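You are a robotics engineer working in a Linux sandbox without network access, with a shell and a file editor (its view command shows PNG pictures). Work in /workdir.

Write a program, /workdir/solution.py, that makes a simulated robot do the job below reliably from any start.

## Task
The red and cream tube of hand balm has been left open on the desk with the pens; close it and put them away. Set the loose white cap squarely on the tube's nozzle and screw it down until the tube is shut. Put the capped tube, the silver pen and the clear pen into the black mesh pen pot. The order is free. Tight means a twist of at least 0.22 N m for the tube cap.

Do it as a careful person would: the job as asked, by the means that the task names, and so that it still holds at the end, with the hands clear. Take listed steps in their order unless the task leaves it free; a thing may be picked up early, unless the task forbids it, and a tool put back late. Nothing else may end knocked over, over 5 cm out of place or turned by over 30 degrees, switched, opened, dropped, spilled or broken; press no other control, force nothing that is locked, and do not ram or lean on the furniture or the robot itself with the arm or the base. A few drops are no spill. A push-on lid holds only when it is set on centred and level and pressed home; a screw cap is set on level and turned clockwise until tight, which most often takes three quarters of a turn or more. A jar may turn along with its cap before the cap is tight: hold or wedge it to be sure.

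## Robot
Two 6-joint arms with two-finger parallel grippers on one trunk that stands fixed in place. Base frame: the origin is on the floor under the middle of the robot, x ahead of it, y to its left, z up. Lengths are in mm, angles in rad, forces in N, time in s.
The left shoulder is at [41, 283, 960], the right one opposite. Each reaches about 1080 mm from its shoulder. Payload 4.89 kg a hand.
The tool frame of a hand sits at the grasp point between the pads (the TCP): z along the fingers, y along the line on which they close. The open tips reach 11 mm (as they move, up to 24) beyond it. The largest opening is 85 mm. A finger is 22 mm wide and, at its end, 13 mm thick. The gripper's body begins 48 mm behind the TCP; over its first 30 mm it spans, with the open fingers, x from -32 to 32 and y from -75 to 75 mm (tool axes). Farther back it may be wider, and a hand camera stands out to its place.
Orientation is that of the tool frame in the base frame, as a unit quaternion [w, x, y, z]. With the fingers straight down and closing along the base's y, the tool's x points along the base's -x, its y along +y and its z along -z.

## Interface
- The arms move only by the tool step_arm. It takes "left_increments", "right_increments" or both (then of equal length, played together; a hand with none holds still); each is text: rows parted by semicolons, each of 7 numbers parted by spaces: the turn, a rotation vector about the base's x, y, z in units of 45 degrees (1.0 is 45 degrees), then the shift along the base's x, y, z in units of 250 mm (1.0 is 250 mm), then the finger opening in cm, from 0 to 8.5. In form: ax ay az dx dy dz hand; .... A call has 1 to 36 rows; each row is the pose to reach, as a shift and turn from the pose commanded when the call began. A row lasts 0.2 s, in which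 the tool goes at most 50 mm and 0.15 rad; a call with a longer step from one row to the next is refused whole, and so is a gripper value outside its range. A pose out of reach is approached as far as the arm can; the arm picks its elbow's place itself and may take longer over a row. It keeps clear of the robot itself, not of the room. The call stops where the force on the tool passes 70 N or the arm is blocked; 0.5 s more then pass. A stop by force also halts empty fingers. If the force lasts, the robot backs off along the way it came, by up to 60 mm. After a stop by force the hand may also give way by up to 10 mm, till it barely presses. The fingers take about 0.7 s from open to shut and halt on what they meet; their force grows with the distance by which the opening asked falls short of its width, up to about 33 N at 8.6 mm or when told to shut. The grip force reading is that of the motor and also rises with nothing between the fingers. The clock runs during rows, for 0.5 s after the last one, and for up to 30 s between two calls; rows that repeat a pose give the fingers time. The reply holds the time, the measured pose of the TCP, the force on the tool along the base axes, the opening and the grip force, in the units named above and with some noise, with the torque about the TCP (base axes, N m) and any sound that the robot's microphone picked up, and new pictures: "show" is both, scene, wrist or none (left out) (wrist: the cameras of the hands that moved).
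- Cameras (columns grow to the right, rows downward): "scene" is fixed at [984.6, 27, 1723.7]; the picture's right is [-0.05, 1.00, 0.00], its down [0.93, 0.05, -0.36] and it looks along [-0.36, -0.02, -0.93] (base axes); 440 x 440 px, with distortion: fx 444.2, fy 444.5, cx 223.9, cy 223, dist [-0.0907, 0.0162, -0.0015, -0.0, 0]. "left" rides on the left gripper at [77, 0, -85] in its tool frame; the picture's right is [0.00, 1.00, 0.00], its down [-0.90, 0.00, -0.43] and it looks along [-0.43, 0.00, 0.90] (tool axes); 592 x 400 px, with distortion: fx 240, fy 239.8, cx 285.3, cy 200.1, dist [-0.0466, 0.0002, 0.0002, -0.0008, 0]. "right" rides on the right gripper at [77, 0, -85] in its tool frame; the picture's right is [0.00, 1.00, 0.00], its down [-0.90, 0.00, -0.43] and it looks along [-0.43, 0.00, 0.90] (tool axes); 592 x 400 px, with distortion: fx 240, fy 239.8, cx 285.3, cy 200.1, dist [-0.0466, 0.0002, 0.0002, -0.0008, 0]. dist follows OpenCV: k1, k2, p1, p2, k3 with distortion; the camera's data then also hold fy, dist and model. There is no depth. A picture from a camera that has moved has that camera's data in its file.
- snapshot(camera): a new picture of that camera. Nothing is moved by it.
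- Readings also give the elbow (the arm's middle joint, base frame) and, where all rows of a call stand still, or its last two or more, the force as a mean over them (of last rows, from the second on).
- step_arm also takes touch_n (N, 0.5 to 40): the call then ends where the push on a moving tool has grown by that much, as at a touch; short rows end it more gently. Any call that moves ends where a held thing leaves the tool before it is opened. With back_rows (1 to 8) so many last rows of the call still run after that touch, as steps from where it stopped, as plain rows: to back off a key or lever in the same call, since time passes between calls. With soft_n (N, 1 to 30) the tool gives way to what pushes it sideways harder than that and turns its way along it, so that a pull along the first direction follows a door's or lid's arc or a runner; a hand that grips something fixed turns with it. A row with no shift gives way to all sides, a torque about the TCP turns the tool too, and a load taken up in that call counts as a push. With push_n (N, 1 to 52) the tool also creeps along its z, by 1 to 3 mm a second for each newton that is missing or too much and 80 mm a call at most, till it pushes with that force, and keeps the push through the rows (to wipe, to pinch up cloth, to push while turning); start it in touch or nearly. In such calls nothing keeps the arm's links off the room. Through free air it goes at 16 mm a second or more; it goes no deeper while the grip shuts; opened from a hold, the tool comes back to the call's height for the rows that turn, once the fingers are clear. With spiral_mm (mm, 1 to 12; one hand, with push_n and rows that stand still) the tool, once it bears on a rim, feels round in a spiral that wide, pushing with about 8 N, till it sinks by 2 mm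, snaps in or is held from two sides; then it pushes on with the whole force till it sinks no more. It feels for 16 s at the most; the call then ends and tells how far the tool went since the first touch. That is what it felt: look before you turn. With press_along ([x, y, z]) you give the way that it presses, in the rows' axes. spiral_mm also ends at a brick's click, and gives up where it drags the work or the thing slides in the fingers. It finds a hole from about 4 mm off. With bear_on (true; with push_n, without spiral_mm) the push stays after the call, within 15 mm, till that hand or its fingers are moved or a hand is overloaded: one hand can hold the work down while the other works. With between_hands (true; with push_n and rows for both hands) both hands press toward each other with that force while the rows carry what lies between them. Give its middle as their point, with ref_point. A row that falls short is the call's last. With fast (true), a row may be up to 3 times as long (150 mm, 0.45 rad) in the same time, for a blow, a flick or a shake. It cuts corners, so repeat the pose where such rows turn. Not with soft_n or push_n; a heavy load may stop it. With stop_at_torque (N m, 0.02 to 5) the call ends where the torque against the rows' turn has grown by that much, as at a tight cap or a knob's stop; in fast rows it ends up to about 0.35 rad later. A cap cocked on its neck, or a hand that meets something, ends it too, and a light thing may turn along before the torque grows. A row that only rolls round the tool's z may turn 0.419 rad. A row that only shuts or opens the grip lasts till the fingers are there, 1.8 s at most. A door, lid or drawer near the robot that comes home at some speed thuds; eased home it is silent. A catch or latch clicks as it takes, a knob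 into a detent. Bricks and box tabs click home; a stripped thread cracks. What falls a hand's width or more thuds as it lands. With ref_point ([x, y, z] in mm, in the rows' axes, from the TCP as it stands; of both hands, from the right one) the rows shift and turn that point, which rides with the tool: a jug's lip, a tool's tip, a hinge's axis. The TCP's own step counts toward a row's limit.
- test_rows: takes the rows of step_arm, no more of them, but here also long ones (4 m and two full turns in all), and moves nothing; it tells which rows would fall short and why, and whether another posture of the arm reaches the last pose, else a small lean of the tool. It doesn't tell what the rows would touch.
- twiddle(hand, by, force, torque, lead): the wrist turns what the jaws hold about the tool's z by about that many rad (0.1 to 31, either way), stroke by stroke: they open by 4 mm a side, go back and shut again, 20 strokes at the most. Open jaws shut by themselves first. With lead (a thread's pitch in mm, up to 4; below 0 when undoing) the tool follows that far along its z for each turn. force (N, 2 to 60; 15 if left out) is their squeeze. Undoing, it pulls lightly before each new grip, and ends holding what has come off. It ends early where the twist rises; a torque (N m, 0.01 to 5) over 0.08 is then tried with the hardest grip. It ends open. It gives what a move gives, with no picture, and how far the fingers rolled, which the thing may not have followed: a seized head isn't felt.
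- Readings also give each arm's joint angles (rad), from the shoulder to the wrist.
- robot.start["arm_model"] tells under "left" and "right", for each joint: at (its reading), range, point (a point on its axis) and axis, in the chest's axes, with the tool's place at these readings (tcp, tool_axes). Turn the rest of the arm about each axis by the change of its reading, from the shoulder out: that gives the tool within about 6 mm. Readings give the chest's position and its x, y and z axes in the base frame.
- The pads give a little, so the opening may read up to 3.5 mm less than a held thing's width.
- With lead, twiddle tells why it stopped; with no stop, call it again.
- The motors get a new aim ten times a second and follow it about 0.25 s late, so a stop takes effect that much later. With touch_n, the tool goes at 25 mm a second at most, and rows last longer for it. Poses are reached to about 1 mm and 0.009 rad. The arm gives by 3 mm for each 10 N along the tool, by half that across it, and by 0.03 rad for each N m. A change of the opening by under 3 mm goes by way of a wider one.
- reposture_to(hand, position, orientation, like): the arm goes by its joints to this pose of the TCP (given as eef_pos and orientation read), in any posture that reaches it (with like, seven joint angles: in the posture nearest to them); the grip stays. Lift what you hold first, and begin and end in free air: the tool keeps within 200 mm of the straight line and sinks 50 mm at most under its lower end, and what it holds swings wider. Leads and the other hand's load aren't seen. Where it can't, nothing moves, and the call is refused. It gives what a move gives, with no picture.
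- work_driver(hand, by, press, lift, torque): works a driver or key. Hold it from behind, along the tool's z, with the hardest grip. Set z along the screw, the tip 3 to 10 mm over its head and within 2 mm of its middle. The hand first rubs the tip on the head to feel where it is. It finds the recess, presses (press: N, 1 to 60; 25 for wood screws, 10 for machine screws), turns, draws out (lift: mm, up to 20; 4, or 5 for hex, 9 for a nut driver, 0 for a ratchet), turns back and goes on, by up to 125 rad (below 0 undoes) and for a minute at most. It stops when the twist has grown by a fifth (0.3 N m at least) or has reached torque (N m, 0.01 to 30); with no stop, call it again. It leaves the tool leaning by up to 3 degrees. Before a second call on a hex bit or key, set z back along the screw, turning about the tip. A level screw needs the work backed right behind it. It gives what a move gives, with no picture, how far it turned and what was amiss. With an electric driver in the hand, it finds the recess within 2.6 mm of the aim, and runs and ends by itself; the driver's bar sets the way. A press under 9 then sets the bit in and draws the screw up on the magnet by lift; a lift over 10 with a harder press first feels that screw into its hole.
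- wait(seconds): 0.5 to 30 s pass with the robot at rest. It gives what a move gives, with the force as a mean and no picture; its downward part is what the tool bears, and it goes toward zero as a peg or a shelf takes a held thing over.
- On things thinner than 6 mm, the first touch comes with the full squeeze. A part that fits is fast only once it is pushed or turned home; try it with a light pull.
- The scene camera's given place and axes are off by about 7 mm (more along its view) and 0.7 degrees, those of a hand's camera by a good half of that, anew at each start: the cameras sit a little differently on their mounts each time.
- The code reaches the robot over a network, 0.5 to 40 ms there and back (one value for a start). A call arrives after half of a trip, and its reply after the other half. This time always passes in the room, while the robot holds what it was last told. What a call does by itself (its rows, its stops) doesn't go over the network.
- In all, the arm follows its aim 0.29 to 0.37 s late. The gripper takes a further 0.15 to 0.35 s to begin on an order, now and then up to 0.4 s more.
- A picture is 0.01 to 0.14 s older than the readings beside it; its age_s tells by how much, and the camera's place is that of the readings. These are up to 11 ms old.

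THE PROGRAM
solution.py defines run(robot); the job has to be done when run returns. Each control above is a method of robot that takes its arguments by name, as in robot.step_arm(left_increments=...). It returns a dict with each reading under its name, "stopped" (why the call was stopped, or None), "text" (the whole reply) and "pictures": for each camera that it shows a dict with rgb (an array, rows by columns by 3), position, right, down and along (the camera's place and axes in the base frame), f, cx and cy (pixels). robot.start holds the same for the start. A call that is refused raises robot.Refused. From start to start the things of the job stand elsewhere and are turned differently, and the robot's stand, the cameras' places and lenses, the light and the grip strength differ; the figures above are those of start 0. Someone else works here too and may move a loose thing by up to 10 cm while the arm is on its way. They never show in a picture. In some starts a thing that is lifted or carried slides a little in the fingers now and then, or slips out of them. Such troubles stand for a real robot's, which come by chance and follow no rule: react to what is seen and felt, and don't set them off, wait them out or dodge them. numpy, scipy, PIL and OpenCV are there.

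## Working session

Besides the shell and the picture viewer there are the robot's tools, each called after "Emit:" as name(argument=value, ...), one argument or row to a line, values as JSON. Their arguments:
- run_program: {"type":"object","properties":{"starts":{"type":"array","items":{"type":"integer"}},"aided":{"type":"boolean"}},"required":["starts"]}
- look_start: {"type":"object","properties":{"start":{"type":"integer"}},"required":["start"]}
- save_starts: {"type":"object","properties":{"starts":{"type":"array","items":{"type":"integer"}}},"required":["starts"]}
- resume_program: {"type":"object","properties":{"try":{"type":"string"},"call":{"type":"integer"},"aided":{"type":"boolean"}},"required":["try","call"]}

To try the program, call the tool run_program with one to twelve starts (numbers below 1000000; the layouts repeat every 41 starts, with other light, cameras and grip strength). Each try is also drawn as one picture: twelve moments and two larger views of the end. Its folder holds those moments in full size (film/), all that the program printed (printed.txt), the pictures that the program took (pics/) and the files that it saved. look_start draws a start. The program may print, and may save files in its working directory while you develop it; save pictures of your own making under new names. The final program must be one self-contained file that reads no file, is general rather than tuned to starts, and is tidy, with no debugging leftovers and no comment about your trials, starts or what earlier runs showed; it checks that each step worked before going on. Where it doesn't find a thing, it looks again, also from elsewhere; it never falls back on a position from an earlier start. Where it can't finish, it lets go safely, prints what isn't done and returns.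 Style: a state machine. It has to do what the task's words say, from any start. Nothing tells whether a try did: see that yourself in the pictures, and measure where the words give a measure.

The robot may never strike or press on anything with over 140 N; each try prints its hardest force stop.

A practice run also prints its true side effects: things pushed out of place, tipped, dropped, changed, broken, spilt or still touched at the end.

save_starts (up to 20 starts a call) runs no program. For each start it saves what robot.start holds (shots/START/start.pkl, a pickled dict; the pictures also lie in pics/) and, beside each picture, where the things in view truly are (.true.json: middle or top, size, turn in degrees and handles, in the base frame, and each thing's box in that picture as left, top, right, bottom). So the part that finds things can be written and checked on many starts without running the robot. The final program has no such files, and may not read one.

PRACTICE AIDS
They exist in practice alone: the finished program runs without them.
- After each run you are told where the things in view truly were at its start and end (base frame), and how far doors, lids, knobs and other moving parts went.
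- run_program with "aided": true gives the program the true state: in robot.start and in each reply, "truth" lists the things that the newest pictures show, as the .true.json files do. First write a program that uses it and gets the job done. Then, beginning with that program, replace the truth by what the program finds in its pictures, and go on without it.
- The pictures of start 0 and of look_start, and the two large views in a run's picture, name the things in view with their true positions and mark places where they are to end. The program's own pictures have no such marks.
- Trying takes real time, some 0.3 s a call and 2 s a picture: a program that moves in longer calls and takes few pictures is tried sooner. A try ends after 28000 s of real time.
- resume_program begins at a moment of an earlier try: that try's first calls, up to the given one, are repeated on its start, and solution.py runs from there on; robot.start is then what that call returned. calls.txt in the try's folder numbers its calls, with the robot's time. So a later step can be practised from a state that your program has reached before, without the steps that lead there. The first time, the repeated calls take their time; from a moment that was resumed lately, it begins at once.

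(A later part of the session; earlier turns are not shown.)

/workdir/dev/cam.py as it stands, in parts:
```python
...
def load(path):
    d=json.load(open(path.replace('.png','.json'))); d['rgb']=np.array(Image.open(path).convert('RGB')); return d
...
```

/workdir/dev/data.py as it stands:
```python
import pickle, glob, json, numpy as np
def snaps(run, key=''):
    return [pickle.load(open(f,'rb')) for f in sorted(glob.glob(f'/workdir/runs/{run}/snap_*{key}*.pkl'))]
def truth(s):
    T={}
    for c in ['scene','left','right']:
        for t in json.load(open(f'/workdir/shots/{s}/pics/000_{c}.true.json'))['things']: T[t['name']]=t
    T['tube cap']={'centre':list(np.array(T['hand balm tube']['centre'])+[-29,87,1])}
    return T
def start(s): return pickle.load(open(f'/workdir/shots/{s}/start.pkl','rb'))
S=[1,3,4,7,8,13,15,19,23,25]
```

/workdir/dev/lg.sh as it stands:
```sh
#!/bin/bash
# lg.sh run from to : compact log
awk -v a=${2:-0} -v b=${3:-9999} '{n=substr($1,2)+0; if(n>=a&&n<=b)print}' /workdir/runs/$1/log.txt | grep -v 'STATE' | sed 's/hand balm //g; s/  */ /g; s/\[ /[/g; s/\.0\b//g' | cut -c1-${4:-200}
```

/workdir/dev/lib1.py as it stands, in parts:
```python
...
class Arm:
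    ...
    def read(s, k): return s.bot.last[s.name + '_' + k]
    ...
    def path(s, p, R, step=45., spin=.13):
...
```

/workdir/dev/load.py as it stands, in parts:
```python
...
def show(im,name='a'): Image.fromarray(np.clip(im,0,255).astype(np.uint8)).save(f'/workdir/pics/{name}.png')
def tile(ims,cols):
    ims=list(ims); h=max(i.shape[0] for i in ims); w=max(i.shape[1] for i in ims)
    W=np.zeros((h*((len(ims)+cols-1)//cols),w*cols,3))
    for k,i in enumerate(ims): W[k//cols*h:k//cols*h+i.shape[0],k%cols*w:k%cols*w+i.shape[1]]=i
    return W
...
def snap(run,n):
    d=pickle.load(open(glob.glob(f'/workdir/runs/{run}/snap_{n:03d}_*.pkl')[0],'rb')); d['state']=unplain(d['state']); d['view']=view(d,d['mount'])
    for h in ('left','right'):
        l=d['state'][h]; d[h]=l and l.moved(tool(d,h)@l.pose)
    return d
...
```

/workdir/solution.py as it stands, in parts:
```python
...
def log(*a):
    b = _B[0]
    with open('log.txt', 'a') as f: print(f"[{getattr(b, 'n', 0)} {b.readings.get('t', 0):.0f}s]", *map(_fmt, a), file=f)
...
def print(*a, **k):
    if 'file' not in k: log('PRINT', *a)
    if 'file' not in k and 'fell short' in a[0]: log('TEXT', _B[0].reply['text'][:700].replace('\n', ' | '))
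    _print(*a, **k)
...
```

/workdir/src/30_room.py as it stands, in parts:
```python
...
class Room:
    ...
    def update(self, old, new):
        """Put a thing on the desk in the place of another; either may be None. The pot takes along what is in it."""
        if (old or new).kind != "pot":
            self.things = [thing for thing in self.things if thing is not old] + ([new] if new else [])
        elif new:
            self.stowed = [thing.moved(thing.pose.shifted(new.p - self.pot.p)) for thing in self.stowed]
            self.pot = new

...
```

```bash
cd /workdir/dev; ./lg.sh 028_start27 70 260 230; echo; ./lg.sh 028_start17 70 480 230
```

```text
[70 137s] grip 28.50
[71 139s] capping ([902.3 192.1 824.2] z -89/14 x -90) ([804.6 103.9 774.6] z -180/0 x -120) ([893. 50. 837.7] z -98/75 x -98) ([884.8 -10. 943.3] z 82/21 x 172)
[75 149s] again <cap [804.6 103.9 760.2] ax 0/0 s 1.00> <cap [804.2 103.5 760.2] ax 0/0 s 1.00>
[79 156s] touch [-0.4 0.3 0.4]
[83 161s] grip 23.60
[89 172s] tube in hand <tube [-15.4 -0.6 17.1] ax 0/84 s 0.97> ([-15.4 0.1 19.2] z -0/94 x -90) 0.80
[93 177s] cap in hand <cap [0.1 -0.6 17.9] ax -164/180 s 1.00> ([0.3 -0.6 17.6] z -169/1 x -120) 0.75
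[96 181s] pre 57.11 tube:[892, 37, 819]t21 tube cap:[889, 15, 880]t19
[97 184s] set True 50.64 tube:[891, 37, 818]t20 tube cap:[889, 17, 872]t20 [-0.2, -0.8, 0.8]
[99 192s] cut short None tube:[891, 37, 818]t19 tube cap:[889, 18, 871]t19
[104 198s] tube in hand <tube [-15.4 0.1 19.2] ax -0/86 s 0.80> ([-14.6 0.4 18.2] z -0/93 x -90) 0.88
[104 198s] rim 48.53 0.83 [-0.4 0. 56. ]
[108 222s] call twiddle it has come off its thread and is still held []
[108 222s] unscrew t: 221.5
[109 224s] PRINT Setback: the cap has stuck before the tube was shut.
[130 271s] seen <pot [811.5 -113. 752.7] ax 0/0 s 0.69> <tube [883.3 22.7 759. ] ax -91/82 s 0.90> <cap [911.2 -96.8 764.7] ax 69/90 s 0.89> <pen [982.8 168.3 757.2] ax 108/90 s 0.45 L153> <pen [1032.3 -59.4 757.2] ax 120/90 s 0.4
[133 279s] cap <cap [911.8 -96.7 760.2] ax 0/0 s 0.97> <cap [911.8 -96.7 760.2] ax 0/0 s 0.97> [(1, np.float64(0.98), np.float32(0)), (1, np.float64(0.98), np.float32(0.01))] tube:[884, 23, 759]t82 tube cap:[912, -97, 760]t0
[133 279s] shift right ([911.8 -96.7 774.6] z -0/0 x -15) ([903. -147. 774.6] z 0/0 x -15)
[136 289s] again <cap [911.8 -96.7 760.2] ax 0/0 s 0.97> <cap [911.5 -96.5 760.2] ax 0/0 s 0.73>
[139 294s] touch [0.1 -0.1 0.2]
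[143 300s] grip 23.60
[153 321s] seen <pot [811.2 -112.9 752.7] ax 0/0 s 0.76> <tube [883.4 22.7 759. ] ax -91/82 s 0.92> <cap [903.8 -147.7 760.2] ax 0/0 s 0.79> <pen [982.8 168.3 757.2] ax 108/90 s 0.45 L153> <pen [1032.3 -59.4 757.2] ax 120/90 s 0.4
[156 329s] cap <cap [905. -146.5 760.2] ax 0/0 s 1.00> <cap [905. -146.5 760.2] ax 0/0 s 1.00> [(1, np.float64(0.98), np.float32(0.01)), (1, np.float64(0.98), np.float32(-0))] tube:[884, 23, 759]t82 tube cap:[905, -147, 760]t0
[161 342s] again <tube [883.4 22.7 759. ] ax -91/82 s 0.92> <tube [884.2 23.2 759. ] ax -91/82 s 0.94>
[167 351s] touch [0.2 0.5 0.4]
[171 357s] grip 28.20
[172 359s] capping ([893. 50. 837.7] z -98/75 x -98) ([905. -146.5 774.6] z -0/0 x -30) ([893. 50. 837.7] z -98/75 x -98) ([884.4 -11.1 943.1] z 82/21 x 172)
[176 370s] again <cap [905. -146.5 760.2] ax 0/0 s 1.00> <cap [903.9 -146.6 760.2] ax 0/0 s 0.82>
[182 379s] touch [-0.1 -0.2 0.4]
[184 382s] grip 23.70
[190 394s] tube in hand <tube [-15.3 -0.2 17.9] ax 0/84 s 0.92> ([-16. 0.2 20. ] z -0/94 x -90) 0.80
[194 399s] cap in hand <cap [-0.1 0.2 17.3] ax -132/180 s 1.00> ([0.9 0.2 16.5] z -154/0 x -30) 0.84
[195 400s] pre 56.75 tube:[890, 37, 819]t21 tube cap:[888, 14, 878]t19
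[196 404s] set True 50.53 tube:[890, 37, 818]t20 tube cap:[888, 18, 872]t20 [0.3, -1.1, 1.6]
[198 431s] call twiddle the twist at the wrist rose to the torque asked for []
[198 431s] twiddle the twist at the wrist rose to the torque asked for 5.57 4 28.20 tube:[890, 37, 818]t19 tube cap:[888, 20, 868]t19
[203 438s] tube in hand <tube [-16. 0.2 20. ] ax -0/86 s 0.80> ([-15.3 0.3 18.5] z -0/93 x -90) 0.82
[203 438s] rim 45.58 0.94 [-0.3 0. 53.1]
[207 446s] grip 23.80
[212 456s] grip 15.20
[214 486s] call twiddle the twist at the wrist rose to the torque asked for []
[214 486s] twiddle the twist at the wrist rose to the torque asked for 3.96 4 15.10 tube:[892, 43, 837]t19 tube cap:[884, 28, 888]t19
[217 493s] grip 23.80
[221 503s] stow right ([834.2 -120.8 880.9] z 161/12 x -111) 103.00
[225 507s] pot <pot [811.2 -112.9 752.7] ax 0/0 s 0.76> <pot [811.4 -112.8 752.7] ax 0/0 s 0.83> [0.79, 0.9, 0.9]
[227 514s] lowered [0.2 -0.5 -0.3]
[232 524s] seen <pot [810.9 -112.9 752.7] ax 0/0 s 0.79> <pen [982.8 168.3 757.2] ax 108/90 s 0.45 L153> <pen [1032.3 -59.4 757.2] ax 120/90 s 0.45 L153> []
[236 533s] pen <pen [986.2 157. 757.2] ax 107/90 s 1.00 L161> 0.8463269
[236 533s] take left ([969.7 211.5 778.8] z -73/26 x -73)
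[239 543s] again <pen [986.2 157. 757.2] ax 107/90 s 1.00 L161> <pen [985.7 156.9 757.2] ax 107/90 s 1.00 L161>
[245 552s] touch [0.4 -0.4 0.5]
[249 557s] grip 10.40
[250 559s] stow left ([822.6 -108.2 897.5] z 20/53 x -160) 110.00
[255 566s] pot <pot [810.9 -112.9 752.7] ax 0/0 s 0.79> <pot [812.1 -111.8 752.7] ax 0/0 s 0.72> [0.79, 0.92, 0]
[257 574s] lowered [0.4 -0. 0.2]

[74 144s] seen <pot [838.8 -202.3 753. ] ax 0/0 s 0.65> <tube [902.7 120.6 759.3] ax -87/82 s 0.82> <cap [803. 101.6 765. ] ax 151/90 s 0.87> <pen [984.8 61.9 757.5] ax 48/90 s 0.45 L153> <pen [969.8 -118.9 757.5] ax 68/90 s 0.45 
[77 152s] cap <cap [803.6 102.8 760.5] ax 0/0 s 1.00> <cap [803.6 102.8 760.5] ax 0/0 s 1.00> [(1, np.float64(0.98), np.float32(0.02)), (1, np.float64(0.99), np.float32(-0))] tube:[903, 121, 759]t82 tube cap:[803, 102, 760]t0
[79 157s] again <tube [902.7 120.6 759.3] ax -87/82 s 0.82> <tube [903.7 121.7 759.3] ax -87/82 s 0.90>
[85 166s] touch [-0.1 1.2 0.1]
[87 169s] grip 28.10
[88 171s] capping ([903. 192. 824.4] z -89/14 x -90) ([803.6 102.8 774.9] z -180/0 x -120) ([913. 0. 838.] z -98/75 x -98) ([904.8 -59.8 943.7] z 82/21 x 172)
[92 180s] again <cap [803.6 102.8 760.5] ax 0/0 s 1.00> <cap [802.9 102.4 760.5] ax 0/0 s 1.00>
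[95 185s] touch [-0.5 -0.5 -0. ]
[99 191s] grip 24.10
[105 202s] tube in hand <tube [-15.4 0.1 16.9] ax -0/84 s 0.82> ([-16. -0.7 18.2] z 1/95 x -89) 0.84
[109 208s] cap in hand <cap [-0.8 -0.1 18. ] ax -150/180 s 1.00> ([-1. -0.1 17.9] z -172/0 x -120) 0.88
[110 209s] pre 57.10 tube:[912, -12, 819]t21 tube cap:[909, -36, 879]t21
[111 212s] set True 50.68 tube:[912, -12, 818]t22 tube cap:[909, -33, 871]t22 [1, 0.3, 1.1]
[113 220s] cut short None tube:[912, -12, 818]t22 tube cap:[909, -33, 870]t22
[118 226s] tube in hand <tube [-16. -0.7 18.2] ax 1/85 s 0.84> ([-15.2 -0.2 18.6] z -0/95 x -90) 0.90
[118 226s] rim 48.28 0.92 [-0.1 0. 55.8]
[122 248s] call twiddle it has come off its thread and is still held []
[122 248s] unscrew t: 248.4
[123 250s] PRINT Setback: the cap has stuck before the tube was shut.
[144 300s] seen <pot [838.4 -202.3 753. ] ax 0/0 s 0.66> <tube [882.7 22.9 759.3] ax -92/82 s 0.90> <cap [910.4 -95.6 760.5] ax 0/0 s 1.00> <pen [986.5 63.8 757.5] ax 48/90 s 0.45 L153> <pen [969.8 -118.9 757.5] ax 68/90 s 0.45 L1
[147 308s] cap <cap [910.9 -95.1 760.5] ax 0/0 s 0.97> <cap [910.9 -95.1 760.5] ax 0/0 s 0.97> [(1, np.float64(0.99), np.float32(-0)), (1, np.float64(0.98), np.float32(-0.02))] tube:[883, 24, 759]t82 tube cap:[912, -96, 760]t0
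[152 320s] again <tube [882.7 22.9 759.3] ax -92/82 s 0.90> <tube [884.4 23.6 759.3] ax -92/82 s 0.84>
[155 325s] touch [-0.6 -0.3 0. ]
[159 331s] grip 28.30
[160 333s] capping ([913. 0. 838.] z -98/75 x -98) ([910.9 -95.1 774.9] z -0/0 x -90) ([913. 0. 838.] z -98/75 x -98) ([905.1 -60.1 943.9] z 83/21 x 172)
[164 344s] again <cap [910.9 -95.1 760.5] ax 0/0 s 0.97> <cap [910.9 -95. 760.5] ax 0/0 s 0.92>
[170 352s] touch [-0.3 -0.4 0.1]
[174 358s] grip 24.10
[179 366s] tube in hand <tube [-15.1 -0. 16.8] ax -0/84 s 0.90> ([-15.4 -0.9 17.6] z 0/97 x -89) 0.85
[183 372s] cap in hand <cap [-0.5 -0.4 16.7] ax 31/180 s 0.97> ([0.2 -0.4 19.6] z 58/0 x -90) 0.91
[186 376s] pre 56.56 tube:[912, -13, 821]t22 tube cap:[909, -37, 880]t22
[187 379s] set True 50.17 tube:[912, -13, 820]t23 tube cap:[909, -35, 873]t23 [0.5, -0.4, 0.2]
[189 406s] call twiddle the twist at the wrist rose to the torque asked for []
[189 406s] twiddle the twist at the wrist rose to the torque asked for 5.57 4 28.30 tube:[912, -13, 820]t23 tube cap:[908, -33, 869]t23
[194 413s] tube in hand <tube [-15.4 -0.9 17.6] ax 0/83 s 0.85> ([-15.3 -0.5 18.5] z 1/96 x -89) 0.92
[194 413s] rim 45.37 0.91 [-0.2 0. 52.9]
[198 421s] grip 24.10
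[201 429s] grip 15.00
[203 462s] twiddle 7.00 4 13.90 tube:[912, -9, 840]t20 tube cap:[910, -28, 891]t20
[204 499s] call twiddle the grip shut on nothing []
[204 499s] twiddle the grip shut on nothing 6.28 3 12.00 tube:[912, -10, 848]t7 tube cap:[905, -9, 901]t7
[205 501s] call twiddle the jaws are shut, and hold nothing []
[205 501s] twiddle the jaws are shut, and hold nothing 0.00 0 12.00 tube:[912, -10, 848]t7 tube cap:[905, -9, 901]t7
[205 501s] PRINT Setback: the cap did not get tight.
[220 534s] seen <pot [838.5 -202.3 753. ] ax 0/0 s 0.64> <tube [862.8 -12.1 759.3] ax -99/82 s 0.95> <pen [969.8 -118.9 757.5] ax 68/90 s 0.45 L153> <pen [986.5 63.8 757.5] ax 48/90 s 0.45 L153> []
[223 542s] again <tube [862.8 -12.1 759.3] ax -99/82 s 0.95> <tube [864.3 -12.1 759.3] ax -100/82 s 0.94>
[229 550s] touch [1. 0.1 -0.2]
[233 556s] grip 27.80
[240 569s] tube in hand <tube [-15.2 0.2 16.8] ax -0/84 s 0.95> ([-16. -1. 18.3] z 0/95 x -90) 0.78
[246 589s] call twiddle the twist at the wrist rose to the torque asked for []
[246 589s] twiddle the twist at the wrist rose to the torque asked for 0.00 2 27.80 tube:[912, -12, 820]t21 tube cap:[910, -31, 870]t21
[249 590s] tube in hand <tube [-16. -1. 18.3] ax 0/85 s 0.78> ([-16. -0.2 18.3] z -1/94 x -91) 0.88
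[249 590s] rim 45.40 0.94 [-0.2 0. 52.9]
[253 598s] grip 24.00
[258 608s] grip 15.30
[260 644s] twiddle 7.00 4 14.70 tube:[913, -5, 840]t23 tube cap:[910, -26, 889]t23
[261 679s] call twiddle the grip shut on nothing []
[261 679s] twiddle the grip shut on nothing 5.36 3 13.30 tube:[913, -6, 850]t50 tube cap:[914, -46, 884]t50
[262 682s] call twiddle the jaws are shut, and hold nothing []
[262 682s] twiddle the jaws are shut, and hold nothing 0.00 0 13.30 tube:[913, -6, 850]t50 tube cap:[914, -47, 884]t50
[262 682s] PRINT Setback: the cap did not get tight.
[277 716s] seen <pot [838.4 -202.4 753. ] ax 0/0 s 0.64> <tube [899.9 -18.3 759.3] ax -83/82 s 0.92> <pen [976.4 52.6 757.5] ax 48/90 s 0.45 L153> <pen [969.8 -118.9 757.5] ax 68/90 s 0.45 L153> []
[277 716s] shift right ([902.4 -38.3 775.8] z 97/12 x 97) ([878. -42.2 775.8] z 90/12 x 90)
[280 724s] again <tube [899.9 -18.3 759.3] ax -83/82 s 0.92> <tube [900.3 -18.2 759.3] ax -84/82 s 0.97>
[286 733s] touch [1.3 0.3 0.1]
[290 738s] grip 28.00
[300 758s] seen <pot [838.6 -202.3 753. ] ax 0/0 s 0.68> <tube [876.9 -22.1 759.3] ax -90/82 s 0.88> <pen [969.8 -118.9 757.5] ax 68/90 s 0.45 L153> <pen [976.4 52.6 757.5] ax 48/90 s 0.45 L153> []
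[303 766s] again <tube [876.9 -22.1 759.3] ax -90/82 s 0.88> <tube [878.8 -21.9 759.3] ax -90/82 s 0.95>
[309 775s] touch [0.1 -0.1 0.2]
[313 780s] grip 27.90
[320 795s] tube in hand <tube [-15. -0.4 17.1] ax -0/84 s 0.88> ([-16.1 -0.9 18.7] z 0/95 x -90) 0.72
[327 816s] call twiddle the twist at the wrist rose to the torque asked for []
[327 816s] twiddle the twist at the wrist rose to the torque asked for 0.02 2 27.90 tube:[892, 38, 818]t21 tube cap:[889, 18, 867]t21
[331 819s] tube in hand <tube [-16.1 -0.9 18.7] ax 0/85 s 0.72> ([-16. -0.1 18.9] z -1/94 x -90) 0.74
[331 819s] rim 45.30 0.97 [0.2 -0. 52.8]
[335 827s] grip 24.00
[340 837s] grip 15.20
[342 870s] twiddle 7.00 4 14.80 tube:[892, 44, 836]t18 tube cap:[892, 27, 887]t18
[343 905s] call twiddle the grip shut on nothing []
[343 905s] twiddle the grip shut on nothing 5.38 3 13.60 tube:[893, 40, 842]t12 tube cap:[889, 50, 895]t12
[344 907s] call twiddle the jaws are shut, and hold nothing []
[344 907s] twiddle the jaws are shut, and hold nothing 0.00 0 13.10 tube:[893, 40, 842]t12 tube cap:[889, 50, 895]t12
[344 907s] PRINT Setback: the cap did not get tight.
[358 939s] seen <pot [838.5 -202.2 753. ] ax 0/0 s 0.67> <tube [854.6 57.2 759.3] ax -127/82 s 0.93> <pen [986.5 63.8 757.5] ax 48/90 s 0.45 L153> <pen [969.8 -118.9 757.5] ax 68/90 s 0.45 L153> []
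[361 946s] again <tube [854.6 57.2 759.3] ax -127/82 s 0.93> <tube [855.9 57. 759.3] ax -127/82 s 0.94>
[367 955s] touch [-1.7 0.6 -0.1]
[371 961s] grip 28.20
[378 974s] tube in hand <tube [-14.6 0.1 16.4] ax 0/84 s 0.93> ([-15. -0.7 16.9] z 1/97 x -89) 0.84
[386 996s] call twiddle the twist at the wrist rose to the torque asked for []
[386 996s] twiddle the twist at the wrist rose to the torque asked for 0.00 2 28.20 tube:[910, -11, 820]t21 tube cap:[907, -30, 870]t21
[391 1000s] tube in hand <tube [-15. -0.7 16.9] ax 1/83 s 0.84> ([-15. 0.1 17. ] z -1/95 x -89) 0.88
[391 1000s] rim 45.47 0.91 [-0.1 0. 53. ]
[395 1008s] grip 23.90
[400 1018s] grip 15.20
[402 1052s] twiddle 7.00 4 14.20 tube:[911, -6, 840]t24 tube cap:[907, -27, 889]t24
[403 1084s] call twiddle the twist at the wrist rose to the torque asked for []
[403 1084s] twiddle the twist at the wrist rose to the torque asked for 5.60 4 13.30 tube:[910, -5, 844]t26 tube cap:[910, -29, 892]t26
[407 1094s] grip 23.90
[411 1104s] stow right ([862. -211.4 880.9] z 160/12 x -123) 103.00
[415 1108s] pot <pot [838.5 -202.2 753. ] ax 0/0 s 0.67> <pot [838.4 -203.1 753. ] ax 0/0 s 0.81> [0, 0.96, 0.87]
[417 1115s] lowered [-0.4 1. -0.5]
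[421 1123s] seen <pot [838.9 -202.2 753. ] ax 0/0 s 0.68> <pen [976.4 52.6 757.5] ax 48/90 s 0.45 L153> <pen [969.8 -118.9 757.5] ax 68/90 s 0.45 L153> []
[424 1130s] pen <pen [972.6 -113.1 757.5] ax 69/90 s 1.00 L150> 0.601058
[424 1130s] shift right ([969.4 -121.4 779.2] z 69/22 x -111) ([880.3 -55.6 779.2] z 105/22 x -75)
[426 1136s] again <pen [972.6 -113.1 757.5] ax 69/90 s 1.00 L150> <pen [972.1 -112.9 757.5] ax 69/90 s 1.00 L150>
[429 1141s] touch [1.1 -0.4 -0.2]
[433 1146s] grip 10.50
[434 1149s] call step_arm stopped in row 7 (right hand): the held thing left the tool; the commanded pose is now the measured one []
[434 1149s] SLIP <pen [972.3 -112.7 802.2] ax 69/90 s 1.00 L150> seam 159 edge 219 high 49
[434 1149s] PRINT Setback: the right hand was stopped: stopped in row 7 (right hand): the held thing left the tool; the commanded pose is now the measured one.
[440 1161s] seen <pot [838.4 -202. 753. ] ax 0/0 s 0.69> <pen [982.3 -121.3 757.5] ax 68/90 s 0.45 L153> <pen [976.4 52.6 757.5] ax 48/90 s 0.45 L153> []
[443 1168s] pen <pen [984.5 59.2 757.5] ax -133/90 s 1.00 L161> -1.1192002
[443 1168s] take right ([945.8 17.4 779.2] z 47/26 x 47)
[448 1182s] again <pen [984.5 59.2 757.5] ax -133/90 s 1.00 L161> <pen [983.8 59.8 757.5] ax -133/90 s 1.00 L161>
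[454 1190s] touch [-0.1 -1.9 0.1]
[458 1196s] grip 10.50
[459 1198s] stow right ([852.5 -211.5 896.8] z -82/54 x 105) 110.00
[463 1203s] pot <pot [838.4 -202. 753. ] ax 0/0 s 0.69> <pot [838.1 -202.7 753. ] ax 0/0 s 0.62> [0.78, 0.88, 0.99]
[465 1210s] lowered [0.5 0. -0.5]
[470 1220s] seen <pot [839.2 -202. 753. ] ax 0/0 s 0.60> <pen [982.3 -121.3 757.5] ax 68/90 s 0.45 L153> []
[473 1227s] pen <pen [983.8 -117.6 757.5] ax -111/90 s 1.00 L150> -0.055072546
[473 1227s] shift right ([980.5 -125.9 779.2] z 69/22 x 69) ([973.5 -104.7 779.2] z 60/22 x 60)
[476 1238s] again <pen [983.8 -117.6 757.5] ax -111/90 s 1.00 L150> <pen [983.8 -117.6 757.5] ax -111/90 s 1.00 L150>
```

```bash
cd /workdir/runs; for r in 01[5-9]* 02*; do [ -f $r/log.txt ] && awk -v r=$r '/STATE tighten/{f=1;next} /STATE/{f=0} f&&/\] twiddle/{sub(/hand balm.*/,""); print r, $0}' $r/log.txt; done | cut -c1-220; ls 028_start17 028_start17/pics | head -40; sed -n 198,208p 028_start17/calls.txt | cut -c1-300
```

```text
016_start2 [124 289s] twiddle the twist at the wrist rose to the torque asked for 0.21 2 15.40 
016_start3 [140 336s] twiddle it turns too hard, or the strokes slip, at about 0.27 N m 4.14 4 15.10 
016_start66 [109 257s] twiddle the twist at the wrist rose to the torque asked for 0.23 2 15.50 
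016_start7 [103 254s] twiddle the twist at the wrist rose to the torque asked for 0.09 2 15.30 
016_start9 [115 269s] twiddle the twist at the wrist rose to the torque asked for 0.12 2 14.90 
019_start2 [273 588s] twiddle the twist at the wrist rose to the torque asked for 0.14 2 15.30 
019_start3 [202 449s] twiddle it turns too hard, or the strokes slip, at about 0.28 N m 4.14 4 14.60 
019_start66 [110 252s] twiddle the twist at the wrist rose to the torque asked for 0.02 2 15.90 
019_start8 [107 258s] twiddle the twist at the wrist rose to the torque asked for 0.12 2 15.20 
020_start2 [129 302s] twiddle the twist at the wrist rose to the torque asked for 0.02 2 15.20 
020_start21 [253 540s] twiddle the twist at the wrist rose to the torque asked for 0.02 2 15.20 
020_start22 [444 1018s] twiddle the twist at the wrist rose to the torque asked for 0.14 2 14.90 
020_start22 [539 1230s] twiddle the twist at the wrist rose to the torque asked for 0.14 2 15.10 
020_start25 [111 280s] twiddle it turns too hard, or the strokes slip, at about 0.29 N m 3.68 4 14.60 
021_start0 [314 712s] twiddle the twist at the wrist rose to the torque asked for 0.14 2 15.20 
021_start1 [278 625s] twiddle the twist at the wrist rose to the torque asked for 0.45 2 15.60 
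021_start1 [375 853s] twiddle the twist at the wrist rose to the torque asked for 0.75 2 15.10 
021_start16 [256 554s] twiddle the twist at the wrist rose to the torque asked for 0.14 2 15.70 
021_start16 [317 688s] twiddle the twist at the wrist rose to the torque asked for 0.45 2 15.90 
021_start16 [376 820s] twiddle the twist at the wrist rose to the torque asked for 0.45 2 15.60 
021_start27 [267 600s] twiddle the twist at the wrist rose to the torque asked for 3.86 4 15.30 
021_start27 [331 742s] twiddle the twist at the wrist rose to the torque asked for 0.59 2 15.00 
021_start27 [390 900s] twiddle the twist at the wrist rose to the torque asked for 3.96 5 15.00 
024_start0 [116 967s] twiddle the twist at the wrist rose to the torque asked for 0.16 2 15.30 
025_start57 [119 491s] twiddle the twist at the wrist rose to the torque asked for 0.00 2 15.20 
026_start10 [109 237s] twiddle the twist at the wrist rose to the torque asked for 0.02 2 15.60 
026_start11 [113 247s] twiddle the twist at the wrist rose to the torque asked for 0.14 2 14.90 
026_start12 [114 241s] twiddle the twist at the wrist rose to the torque asked for 0.02 2 15.30 
026_start14 [113 252s] twiddle the twist at the wrist rose to the torque asked for 0.12 2 15.40 
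026_start5 [236 480s] twiddle the twist at the wrist rose to the torque asked for 0.16 2 14.70 
026_start6 [106 261s] twiddle  7.00 6 14.80 
026_start6 [107 290s] twiddle the twist at the wrist rose to the torque asked for 2.83 4 14.80 
028_start17 [203 462s] twiddle  7.00 4 13.90 
028_start17 [204 499s] twiddle the grip shut on nothing 6.28 3 12.00 
028_start17 [205 501s] twiddle the jaws are shut, and hold nothing 0.00 0 12.00 
028_start17 [260 644s] twiddle  7.00 4 14.70 
028_start17 [261 679s] twiddle the grip shut on nothing 5.36 3 13.30 
028_start17 [262 682s] twiddle the jaws are shut, and hold nothing 0.00 0 13.30 
028_start17 [342 870s] twiddle  7.00 4 14.80 
028_start17 [343 905s] twiddle the grip shut on nothing 5.38 3 13.60 
028_start17 [344 907s] twiddle the jaws are shut, and hold nothing 0.00 0 13.10 
028_start17 [402 1052s] twiddle  7.00 4 14.20 
028_start17 [403 1084s] twiddle the twist at the wrist rose to the torque asked for 5.60 4 13.30 
028_start27 [214 486s] twiddle the twist at the wrist rose to the torque asked for 3.96 4 15.10 
028_start17:
calls.txt
film
film.png
log.txt
pics
printed.txt
snap_001_scene.pkl
snap_005_left.pkl
snap_007_left.pkl
snap_010_left.pkl
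snap_012_left.pkl
snap_014_left.pkl
snap_017_right.pkl
snap_019_right.pkl
snap_022_right.pkl
snap_024_right.pkl
snap_026_right.pkl
snap_028_scene.pkl
snap_030_scene.pkl
snap_033_left.pkl
snap_035_left.pkl
snap_052_scene.pkl
snap_055_left.pkl
snap_057_left.pkl
snap_074_scene.pkl
snap_077_left.pkl
snap_079_left.pkl
snap_092_right.pkl
snap_104_right.pkl
snap_105_left.pkl
snap_108_left.pkl
snap_109_right.pkl
snap_112_left.pkl
snap_117_left.pkl
snap_118_right.pkl
snap_144_scene.pkl
snap_147_right.pkl
snap_152_left.pkl
snap_164_right.pkl
198 420.8 s step_arm
199 422.5 s step_arm
200 426.3 s step_arm
201 428.6 s step_arm
202 428.6 s snapshot
203 462.5 s twiddle
204 499.0 s twiddle
205 501.2 s twiddle
206 502.7 s wait
207 504.5 s step_arm
208 507.0 s step_arm
```

```bash
cd /workdir/runs; ls 027_start6; cat 027_start6/printed.txt | cut -c1-900 | head -60; cat ../dev/load.py
```

```text
calls.txt
film
film.png
pics
printed.txt
solution.py
40 230.1 the twist at the wrist rose to the torque asked for 0.157 2 14.8 []
40 243.6 the twist at the wrist rose to the torque asked for 0.157 2 14.8 []
import glob,time,sys
for f in sorted(glob.glob('/workdir/src/[0-9]*.py')): exec(compile(open(f).read(),f,'exec'))
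from data import *
from PIL import Image
np.set_printoptions(suppress=True,precision=2,linewidth=170)
cal=pickle.load(open('/workdir/dev/cal.pkl','rb'))
def true_room(s):
    T=truth(s); c=T['hand balm tube']['centre']; room=Room([c[0]-149,c[1]-143,752.5])
    room.pot=standing('pot',T['pen pot']['centre'],752.5)
    room.things=[lying('tube',c,-91,752.5),standing('cap',T['tube cap']['centre'],752.5)]+[lying('pen',T[n]['centre'],T[n]['yaw'],752.5,length=L) for n,L in (('silver pen',147),('clear pen',159))]
    return room
def tool(d,h):
    w,x,y,z=d['read'][h+'_orientation']; return Pose(np.array(d['read'][h+'_eef_pos']),Rotation.from_quat([x,y,z,w]).as_matrix())
KIN={'left':Kinematics(1),'right':Kinematics(-1)}
def mask(v,read):
    for h,k in KIN.items():
        T=tool({'read':read},h); w=read[h+'_gripper_width']
        v.hide([T.apply(list(itertools.product(*zip(a,b)))) for a,b in hand_boxes(w)],k.link_balls(k.joints(T,limits=False)))
    return v
def view(d,mount=np.zeros(6)): return mask(View(d['pic'],mount),d['read'])
def show(im,name='a'): Image.fromarray(np.clip(im,0,255).astype(np.uint8)).save(f'/workdir/pics/{name}.png')
def tile(ims,cols):
    ims=list(ims); h=max(i.shape[0] for i in ims); w=max(i.shape[1] for i in ims)
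    W=np.zeros((h*((len(ims)+cols-1)//cols),w*cols,3))
    for k,i in enumerate(ims): W[k//cols*h:k//cols*h+i.shape[0],k%cols*w:k%cols*w+i.shape[1]]=i
    return W
class FakeRobot:
    Refused=RuntimeError
    def __init__(s,st): s.start=st
def fake_body(s):
    b=Body(FakeRobot(start(s))); b.room=true_room(s)
    for a in (b.left,b.right): b.readings[a.name+'_eef_pos']=list(a.home.p)
    return b
def ps(P): return f'{P.p.round()} z:{bearing(P.z):.0f}/{angle_between(P.z,-Z):.0f} x:{bearing(P.R[:,0]):.0f}'
def unplain(x):
    if isinstance(x,(list,tuple)) and len(x)==3 and isinstance(x[0],str) and x[0]=='Pose': return Pose(x[1],x[2])
    if isinstance(x,dict) and 'kind' in x: return Thing(**{'level':752.6,**{k:unplain(v) for k,v in x.items()}})
    if isinstance(x,dict): return {k:unplain(v) for k,v in x.items()}
    if isinstance(x,(list,tuple)): return [unplain(v) for v in x]
    return x
def snap(run,n):
    d=pickle.load(open(glob.glob(f'/workdir/runs/{run}/snap_{n:03d}_*.pkl')[0],'rb')); d['state']=unplain(d['state']); d['view']=view(d,d['mount'])
    for h in ('left','right'):
        l=d['state'][h]; d[h]=l and l.moved(tool(d,h)@l.pose)
    return d
def crop(v,c,half=45,scale=4,things=(),cols=((0,255,0),(255,0,255),(0,255,255))):
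    c=v.project(c); im=cv2.warpAffine(np.clip(v.rgb*(0.9+0.4*(v.cover>5000)[...,None]),0,255),np.array([[scale,0,(half-c[0])*scale],[0,scale,(half-c[1])*scale]]),(int(2*half*scale),)*2,flags=cv2.INTER_CUBIC)
    for th,col in zip(things,cols):
      for pts,_,_ in outline(th,v.pose.p):
        for q in (v.project(th.pose.apply(pts))-c+half)*scale if len(pts) else []: cv2.circle(im,(int(round(q[0])),int(round(q[1]))),1,col,-1)
    return im
def body_at(run,n):
    d=snap(run,n); b=Body(FakeRobot(d['read'])); o,pot,things,stowed=d['state']['room']; b.room=Room(o); b.room.pot,b.room.things,b.room.stowed=pot,things,stowed
    b.left.load,b.right.load=d['state']['left'],d['state']['right']; return b,Planner(b),d
def put(arm,pose,opening=None):
    q=Rotation.from_matrix(pose.R).as_quat(); r=arm.body.readings; r[arm.name+'_eef_pos']=list(pose.p); r[arm.name+'_orientation']=[q[3],*q[:3]]
    if opening is not None: r[arm.name+'_gripper_width']=opening
```

```bash
cd /workdir/dev; cat > t62.py <<'E'
import glob,pickle,re,os
for r in sorted(glob.glob('/workdir/runs/0[12]*')):
    if not os.path.exists(r+'/log.txt'): continue
    L=open(r+'/log.txt').read().split('\n')
    ns=[int(re.match(r'\[(\d+)',l)[1])+1 for l in L if 'STATE tighten' in l]
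    for n in ns[:1]:
        f=glob.glob(f'{r}/snap_{n:03d}_*.pkl')
        if not f: continue
        d=pickle.load(open(f[0],'rb'))['read']
        tw=[l.split('] ',1)[1].split('hand balm')[0] for l in L if l.startswith(f'[{n+1} ') and '] twiddle' in l]
        print(os.path.basename(r), d['left_grasp_force'], d['right_grasp_force'], d['left_gripper_width'], d['right_gripper_width'], d['right_ft_torque'], tw and tw[0][-50:])
E
python3 t62.py; cat ../runs/027_start6/solution.py
```

```text
016_start2 38.1 38.0 15.6 24.1 [0.02, 0.03, -0.15] e wrist rose to the torque asked for 0.21 2 15.40 
016_start3 21.4 21.9 15.5 24.0 [-0.05, -0.11, -0.09]  the strokes slip, at about 0.27 N m 4.14 4 15.10 
016_start66 24.7 24.2 15.8 24.2 [-0.03, -0.08, -0.18] e wrist rose to the torque asked for 0.23 2 15.50 
016_start7 35.9 35.1 15.3 23.6 [0.0, -0.06, -0.02] e wrist rose to the torque asked for 0.09 2 15.30 
016_start9 36.6 36.5 16.1 23.9 [-0.04, -0.08, -0.14] e wrist rose to the torque asked for 0.12 2 14.90 
019_start2 38.1 37.9 16.4 24.0 [-0.04, -0.09, -0.2] e wrist rose to the torque asked for 0.14 2 15.30 
019_start3 21.5 21.6 15.2 23.9 [-0.04, -0.08, -0.03]  the strokes slip, at about 0.28 N m 4.14 4 14.60 
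019_start66 24.2 25.0 15.9 24.1 [-0.09, -0.09, -0.05] e wrist rose to the torque asked for 0.02 2 15.90 
019_start8 37.5 37.0 15.2 24.1 [-0.01, 0.03, -0.01] e wrist rose to the torque asked for 0.12 2 15.20 
020_start2 37.7 37.9 15.9 24.0 [-0.01, -0.07, -0.03] e wrist rose to the torque asked for 0.02 2 15.20 
020_start21 35.8 36.2 15.5 24.0 [-0.05, -0.13, -0.03] e wrist rose to the torque asked for 0.02 2 15.20 
020_start22 35.0 35.0 15.0 23.9 [-0.03, 0.0, -0.15] e wrist rose to the torque asked for 0.14 2 14.90 
020_start25 24.2 24.3 15.1 24.3 [-0.02, 0.09, 0.03]  the strokes slip, at about 0.29 N m 3.68 4 14.60 
021_start0 32.7 32.9 15.0 24.1 [-0.03, -0.02, 0.01] e wrist rose to the torque asked for 0.14 2 15.20 
021_start1 22.8 22.8 15.6 23.9 [-0.02, -0.02, 0.02] e wrist rose to the torque asked for 0.45 2 15.60 
021_start16 22.7 22.7 15.7 24.3 [-0.04, -0.09, -0.06] e wrist rose to the torque asked for 0.14 2 15.70 
021_start27 19.4 20.2 15.3 24.1 [-0.02, 0.07, 0.06] e wrist rose to the torque asked for 3.86 4 15.30 
024_start0 32.8 32.4 15.3 24.1 [-0.03, -0.06, -0.06] e wrist rose to the torque asked for 0.16 2 15.30 
025_start57 35.3 34.9 15.2 24.0 [-0.07, 0.04, 0.03] e wrist rose to the torque asked for 0.00 2 15.20 
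026_start10 43.0 43.2 15.8 23.5 [0.02, -0.07, -0.06] e wrist rose to the torque asked for 0.02 2 15.60 
026_start11 26.9 26.9 15.7 24.0 [0.02, -0.13, -0.2] e wrist rose to the torque asked for 0.14 2 14.90 
026_start12 37.5 37.9 15.3 24.1 [0.01, 0.0, 0.03] e wrist rose to the torque asked for 0.02 2 15.30 
026_start14 30.9 30.6 16.2 23.8 [-0.06, -0.06, -0.14] e wrist rose to the torque asked for 0.12 2 15.40 
026_start5 25.0 25.0 15.8 24.1 [-0.03, -0.1, -0.08] e wrist rose to the torque asked for 0.16 2 14.70 
026_start6 26.0 25.3 14.8 24.0 [0.0, 0.03, 0.01] twiddle  7.00 6 14.80 
028_start17 20.8 21.1 15.0 24.1 [-0.05, -0.15, -0.07] twiddle  7.00 4 13.90 
028_start27 19.8 19.1 15.2 23.8 [-0.01, -0.15, -0.02] e wrist rose to the torque asked for 3.96 4 15.10 
import re
def run(robot):
    for force in (40, 40):
        r = robot.twiddle(hand="right", by=7.0, force=force, torque=0.31, lead=3.2)
        print(force, r["t"], r["stopped"], r.get("fingers rolled"), r.get("strokes"), r["left_gripper_width"], [l for l in r["text"].split("\n") if "heard" in l])
```

```bash
cd /workdir/dev; cat > t63.py <<'E'
from load import *
ims=[]
for run,n in (('028_start17',202),('028_start17',259),('028_start27',213),('026_start10',108)):
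    d=snap(run,n); v=d['view']; ims.append(np.clip(d['pic']['rgb']*1.3,0,255))
show(tile(ims,2))
E
python3 t63.py; ls ../runs/028_start17/film
```

```text
00_0s.png
01_61s.png
02_111s.png
03_179s.png
04_298s.png
05_462s.png
06_716s.png
07_800s.png
08_997s.png
09_1123s.png
10_1326s.png
11_1444s.png
```

View /workdir/pics/a.png

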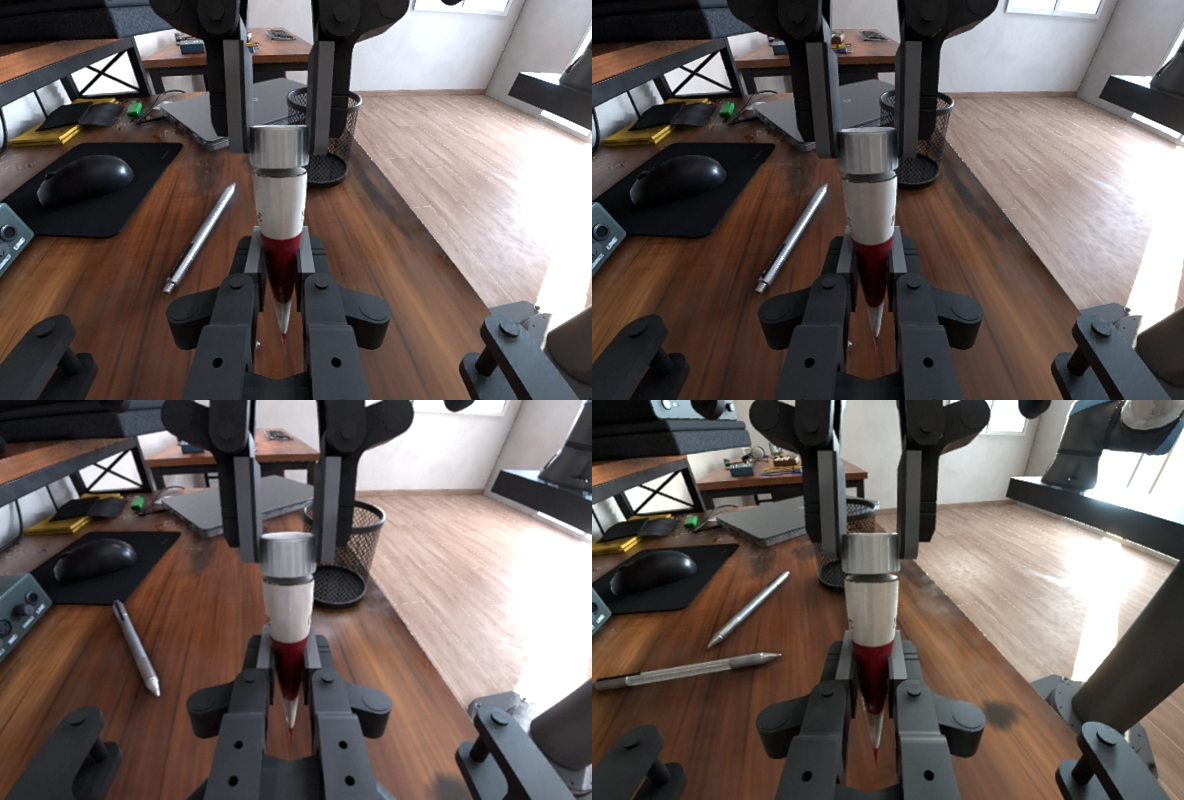

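```bash
cd /workdir; cat > solution.py <<'E'
import numpy as np
from scipy.spatial.transform import Rotation
def run(robot):
    S = dict(robot.start)
    def call(c, **k):
        r = getattr(robot, c)(**k); S.update(r); return r
    def axis():
        w, x, y, z = S['right_orientation']; return Rotation.from_quat([x, y, z, w]).as_matrix()[:, 2]
    def rows(angles, grip):
        a = axis(); return '; '.join(' '.join(f'{v:.5f}' for v in (*(a * t / (np.pi / 4)), 0, 0, 0, grip / 10)) for t in angles)
    def show(tag, r):
        a = axis()
        print(tag, f"t {r['t']:.1f} R {np.dot(S['right_ft_torque'], a):.3f} L {np.dot(S['left_ft_torque'], a):.3f} w {S['left_gripper_width']} {S['right_gripper_width']} q {S['right_joint angles'][-1]} F {S['right_wrist_force']}", (r['stopped'] or '')[:150])
    show('open', call('step_arm', right_increments=rows([0] * 4, 32)))
    for limit in (0.15, 0.2, 0.24, 0.27, 0.30, 0.34):
        show('shut', call('step_arm', right_increments=rows([0] * 4, 0)))
        q = S['right_joint angles'][-1]
        show(f'turn {limit}', call('step_arm', right_increments=rows(np.arange(1, 13) * 0.04, 0), stop_at_torque=limit))
        show('wait', call('wait', seconds=1.0))
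        show('open', call('step_arm', right_increments=rows([0] * 4, 32)))
        back = abs(S['right_joint angles'][-1] - q)
        call('step_arm', right_increments=rows(-back * np.array([.25, .5, .75, 1, 1]), 32))
E
```

```text
(no output)
```

Emit:
resume_program(
  try="028_start27",
  call=213,
  aided=true,
)

```text
start 27: the program ran to its end; ended at 514 s after 31 calls; force stops 0; side effects: balm is still touched; picture: runs/029_start27/film.png
truly, at the start (base frame, mm): hand balm tube middle [899.0, 93.0, 759.0], turned -1.0 degrees; pen pot middle [812.0, -113.0, 802.0], turned 12.0 degrees; silver pen middle [1028.0, -51.0, 758.0], turned -58.0 degrees; clear pen middle [987.0, 154.0, 758.0], turned 107.0 degrees; grey laptop lid middle [907.0, -450.0, 770.0], turned to -0.0 degrees (shut 0.0, open 105.0); grey laptop middle [908.0, -451.0, 759.0], turned -147.0 degrees
truly, at the end (base frame, mm): hand balm tube middle [889.0, 42.0, 834.0], turned 79.0 degrees; pen pot middle [812.0, -113.0, 802.0], turned 12.0 degrees; silver pen middle [1028.0, -51.0, 758.0], turned -58.0 degrees; clear pen middle [987.0, 154.0, 758.0], turned 107.0 degrees; tube cap middle [888.0, 24.0, 885.0], turned 152.0 degrees; sticky note pad middle [1096.0, 168.0, 757.0], turned -87.0 degrees; silver pen button middle [1066.0, -111.0, 759.0], slid to -0.0 (shut 0.0, open 4.0); volume knob middle [1146.0, 27.0, 778.0], turned to 0.0 degrees (shut 0.0, open 270.0); phantom power button middle [1150.0, -23.0, 776.0], slid to -0.0 (shut 0.0, open 2.0); mic gain knob middle [1145.0, -43.0, 780.0], turned to 0.0 degrees (shut 0.0, open 270.0); line gain knob middle [1144.0, -88.0, 780.0], turned to 0.0 degrees (shut 0.0, open 270.0); usb adapter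 middle [1187.0, 54.0, 918.0], turned -98.0 degrees; jack adapter middle [1188.0, 127.0, 919.0], turned -40.0 degrees; audio interface middle [1202.0, -40.0, 777.0], turned -92.0 degrees; cable clip middle [1172.0, 214.0, 905.0], turned -65.0 degrees; mouse click button middle [1148.0, -180.0, 780.0], slid to -0.0 (shut 0.0, open 1.0)
truly, parts that move: grey laptop lid turns from 0 (shut) to 105 (open) degrees: -0 at the start, -0 to -0 on the way, -0 at the end; volume knob turns from 0 (shut) to 270 (open) degrees: 0 at the start, 0 to 0 on the way, 0 at the end; mic gain knob turns from 0 (shut) to 270 (open) degrees: 0 at the start, 0 to 0 on the way, 0 at the end; line gain knob turns from 0 (shut) to 270 (open) degrees: 0 at the start, 0 to 0 on the way, 0 at the end; monitor screen turns from 0 (shut) to 16 (open) degrees: -0 at the start, -0 to -0 on the way, -0 at the end; mouse click button slides from 0 (shut) to 1 (open) mm: -0 at the start, -0 to -0 on the way, -0 at the end; laptop second ctrl key slides from 0 (shut) to 1 (open) mm: -0 at the start, -0 to -0 on the way, -0 at the end; laptop fn key slides from 0 (shut) to 1 (open) mm: -0 at the start, -0 to -0 on the way, -0 at the end
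open t 457.8 R 0.005 L 0.030 w 15.2 31.8 q -1.138 F [0.2, 0.2, 0.0] 
shut t 459.7 R 0.036 L 0.011 w 15.2 24.2 q -1.138 F [0.2, 0.4, -0.1] 
turn 0.15 t 460.8 R 0.164 L -0.146 w 15.2 24.2 q -1.101 F [0.4, 0.3, 0.1] stopped in row 3 (right hand): the torque grew by the amount asked; the commanded pose is now the measured one
wait t 462.3 R 0.129 L -0.111 w 15.2 24.2 q -1.103 F [0.0, -0.7, -0.3] 
open t 464.1 R 0.003 L 0.000 w 15.2 31.8 q -1.103 F [0.5, -0.2, 0.0] 
shut t 467.7 R 0.015 L 0.006 w 15.2 23.9 q -1.138 F [-0.8, -0.2, 0.7] 
turn 0.2 t 468.8 R 0.092 L -0.062 w 15.2 23.9 q -1.094 F [-0.4, 0.5, 0.1] stopped in row 3 (right hand): the torque grew by the amount asked; the commanded pose is now the measured one
wait t 470.3 R 0.113 L -0.028 w 15.2 23.9 q -1.096 F [-0.2, 0.2, -0.4] 
open t 472.0 R -0.010 L -0.003 w 15.2 32.0 q -1.105 F [-0.3, 0.4, -0.1] 
shut t 475.5 R 0.009 L 0.006 w 15.2 24.0 q -1.134 F [-0.4, 0.7, -0.4] 
turn 0.24 t 477.6 R 0.007 L -0.007 w 15.2 23.7 q -1.012 F [0.3, -0.5, 0.9] stopped in row 4 (right hand): the torque grew by the amount asked; the commanded pose is now the measured one
wait t 479.2 R 0.014 L -0.013 w 15.2 23.7 q -1.012 F [-0.2, -0.8, -0.4] 
open t 481.2 R 0.032 L -0.029 w 15.2 32.0 q -1.014 F [-0.6, 0.0, -0.2] 
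shut t 484.8 R -0.009 L 0.003 w 15.2 24.0 q -1.129 F [-1.4, -0.8, -0.1] 
turn 0.27 t 487.4 R -0.101 L 0.068 w 15.2 24.0 q -0.944 F [0.2, -1.1, -0.6] stopped in row 6 (right hand): the torque grew by the amount asked; the commanded pose is now the measured one
wait t 488.9 R -0.058 L 0.089 w 15.2 24.0 q -0.944 F [-1.0, 0.3, 0.1] 
open t 490.8 R -0.026 L 0.019 w 15.2 32.2 q -0.946 F [-0.1, 0.6, -0.1] 
shut t 494.3 R -0.028 L -0.003 w 15.2 23.9 q -1.126 F [-0.8, -0.8, 0.7] 
turn 0.3 t 497.4 R -0.038 L 0.046 w 15.2 23.9 q -0.862 F [0.1, -0.6, 1.0] stopped in row 8 (right hand): the torque grew by the amount asked; the commanded pose is now the measured one
wait t 498.9 R -0.021 L 0.050 w 15.2 23.9 q -0.862 F [-0.6, -0.3, 0.6] 
open t 500.8 R 0.007 L 0.010 w 15.2 31.9 q -0.862 F [0.0, 0.3, 0.5] 
shut t 504.3 R -0.026 L 0.022 w 15.2 24.0 q -1.129 F [0.2, -0.2, 0.4] 
turn 0.34 t 509.0 R -0.231 L 0.200 w 15.2 24.0 q -0.653 F [0.3, 0.3, 1.1] 
wait t 510.5 R -0.218 L 0.204 w 15.2 24.0 q -0.653 F [0.3, 0.5, 0.1] 
open t 512.4 R -0.022 L -0.019 w 15.2 31.7 q -0.644 F [-0.3, 0.1, -0.1]
```

```bash
cd /workdir; cat > dev/tw_head.py <<'E'
import numpy as np
from scipy.spatial.transform import Rotation
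def run(robot):
    S = dict(robot.start)
    def call(c, **k):
        r = getattr(robot, c)(**k); S.update(r); return r
    def axis():
        w, x, y, z = S['right_orientation']; return Rotation.from_quat([x, y, z, w]).as_matrix()[:, 2]
    def rows(angles, grip):
        a = axis(); return '; '.join(' '.join(f'{v:.5f}' for v in (*(a * t / (np.pi / 4)), 0, 0, 0, grip / 10)) for t in angles)
    def tr():
        T = {t['name']: t for t in call('snapshot', camera='left').get('truth') or []}
        a, b = T.get('hand balm tube', {}), T.get('tube cap', {})
        return f"tube {a.get('yaw')}/{a.get('tilt')} cap {b.get('yaw')}/{b.get('tilt')} rel {b.get('yaw', 0) - a.get('yaw', 0):.1f} z {a.get('centre')}"
    def tq():
        a = axis(); return np.dot(S['right_ft_torque'], a), np.dot(S['left_ft_torque'], a)
    def show(tag, r, truth=False):
        R, L = tq()
        print(tag, f"t {r['t']:.1f} R {R:.3f} L {L:.3f} w {S['left_gripper_width']} {S['right_gripper_width']} q {S['right_joint angles'][-1]}", (r['stopped'] or '')[:50], tr() if truth else '')
E
cat dev/tw_head.py - > solution.py <<'E'
    print([t for t in call('snapshot', camera='left')['truth'] if 'tube' in t['name']])
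    show('open', call('step_arm', right_increments=rows([0] * 4, 32)), True)
    for limit in (0.02, 0.04, 0.06):
        show(f'free {limit}', call('step_arm', right_increments=rows(-np.arange(1, 9) * 0.02, 32), stop_at_torque=limit))
    show('shut', call('step_arm', right_increments=rows([0] * 4, 0)), True)
    for k in range(12):
        show(f'turn', call('step_arm', right_increments=rows([0.03], 0)), True)
    for k in range(3):
        show(f'turn .15', call('step_arm', right_increments=rows([0.15], 0)), True)
    for k in range(4):
        show('wait', call('wait', seconds=1.0))
    show('open', call('step_arm', right_increments=rows([0] * 4, 32)), True)
E
```

```text
(no output)
```

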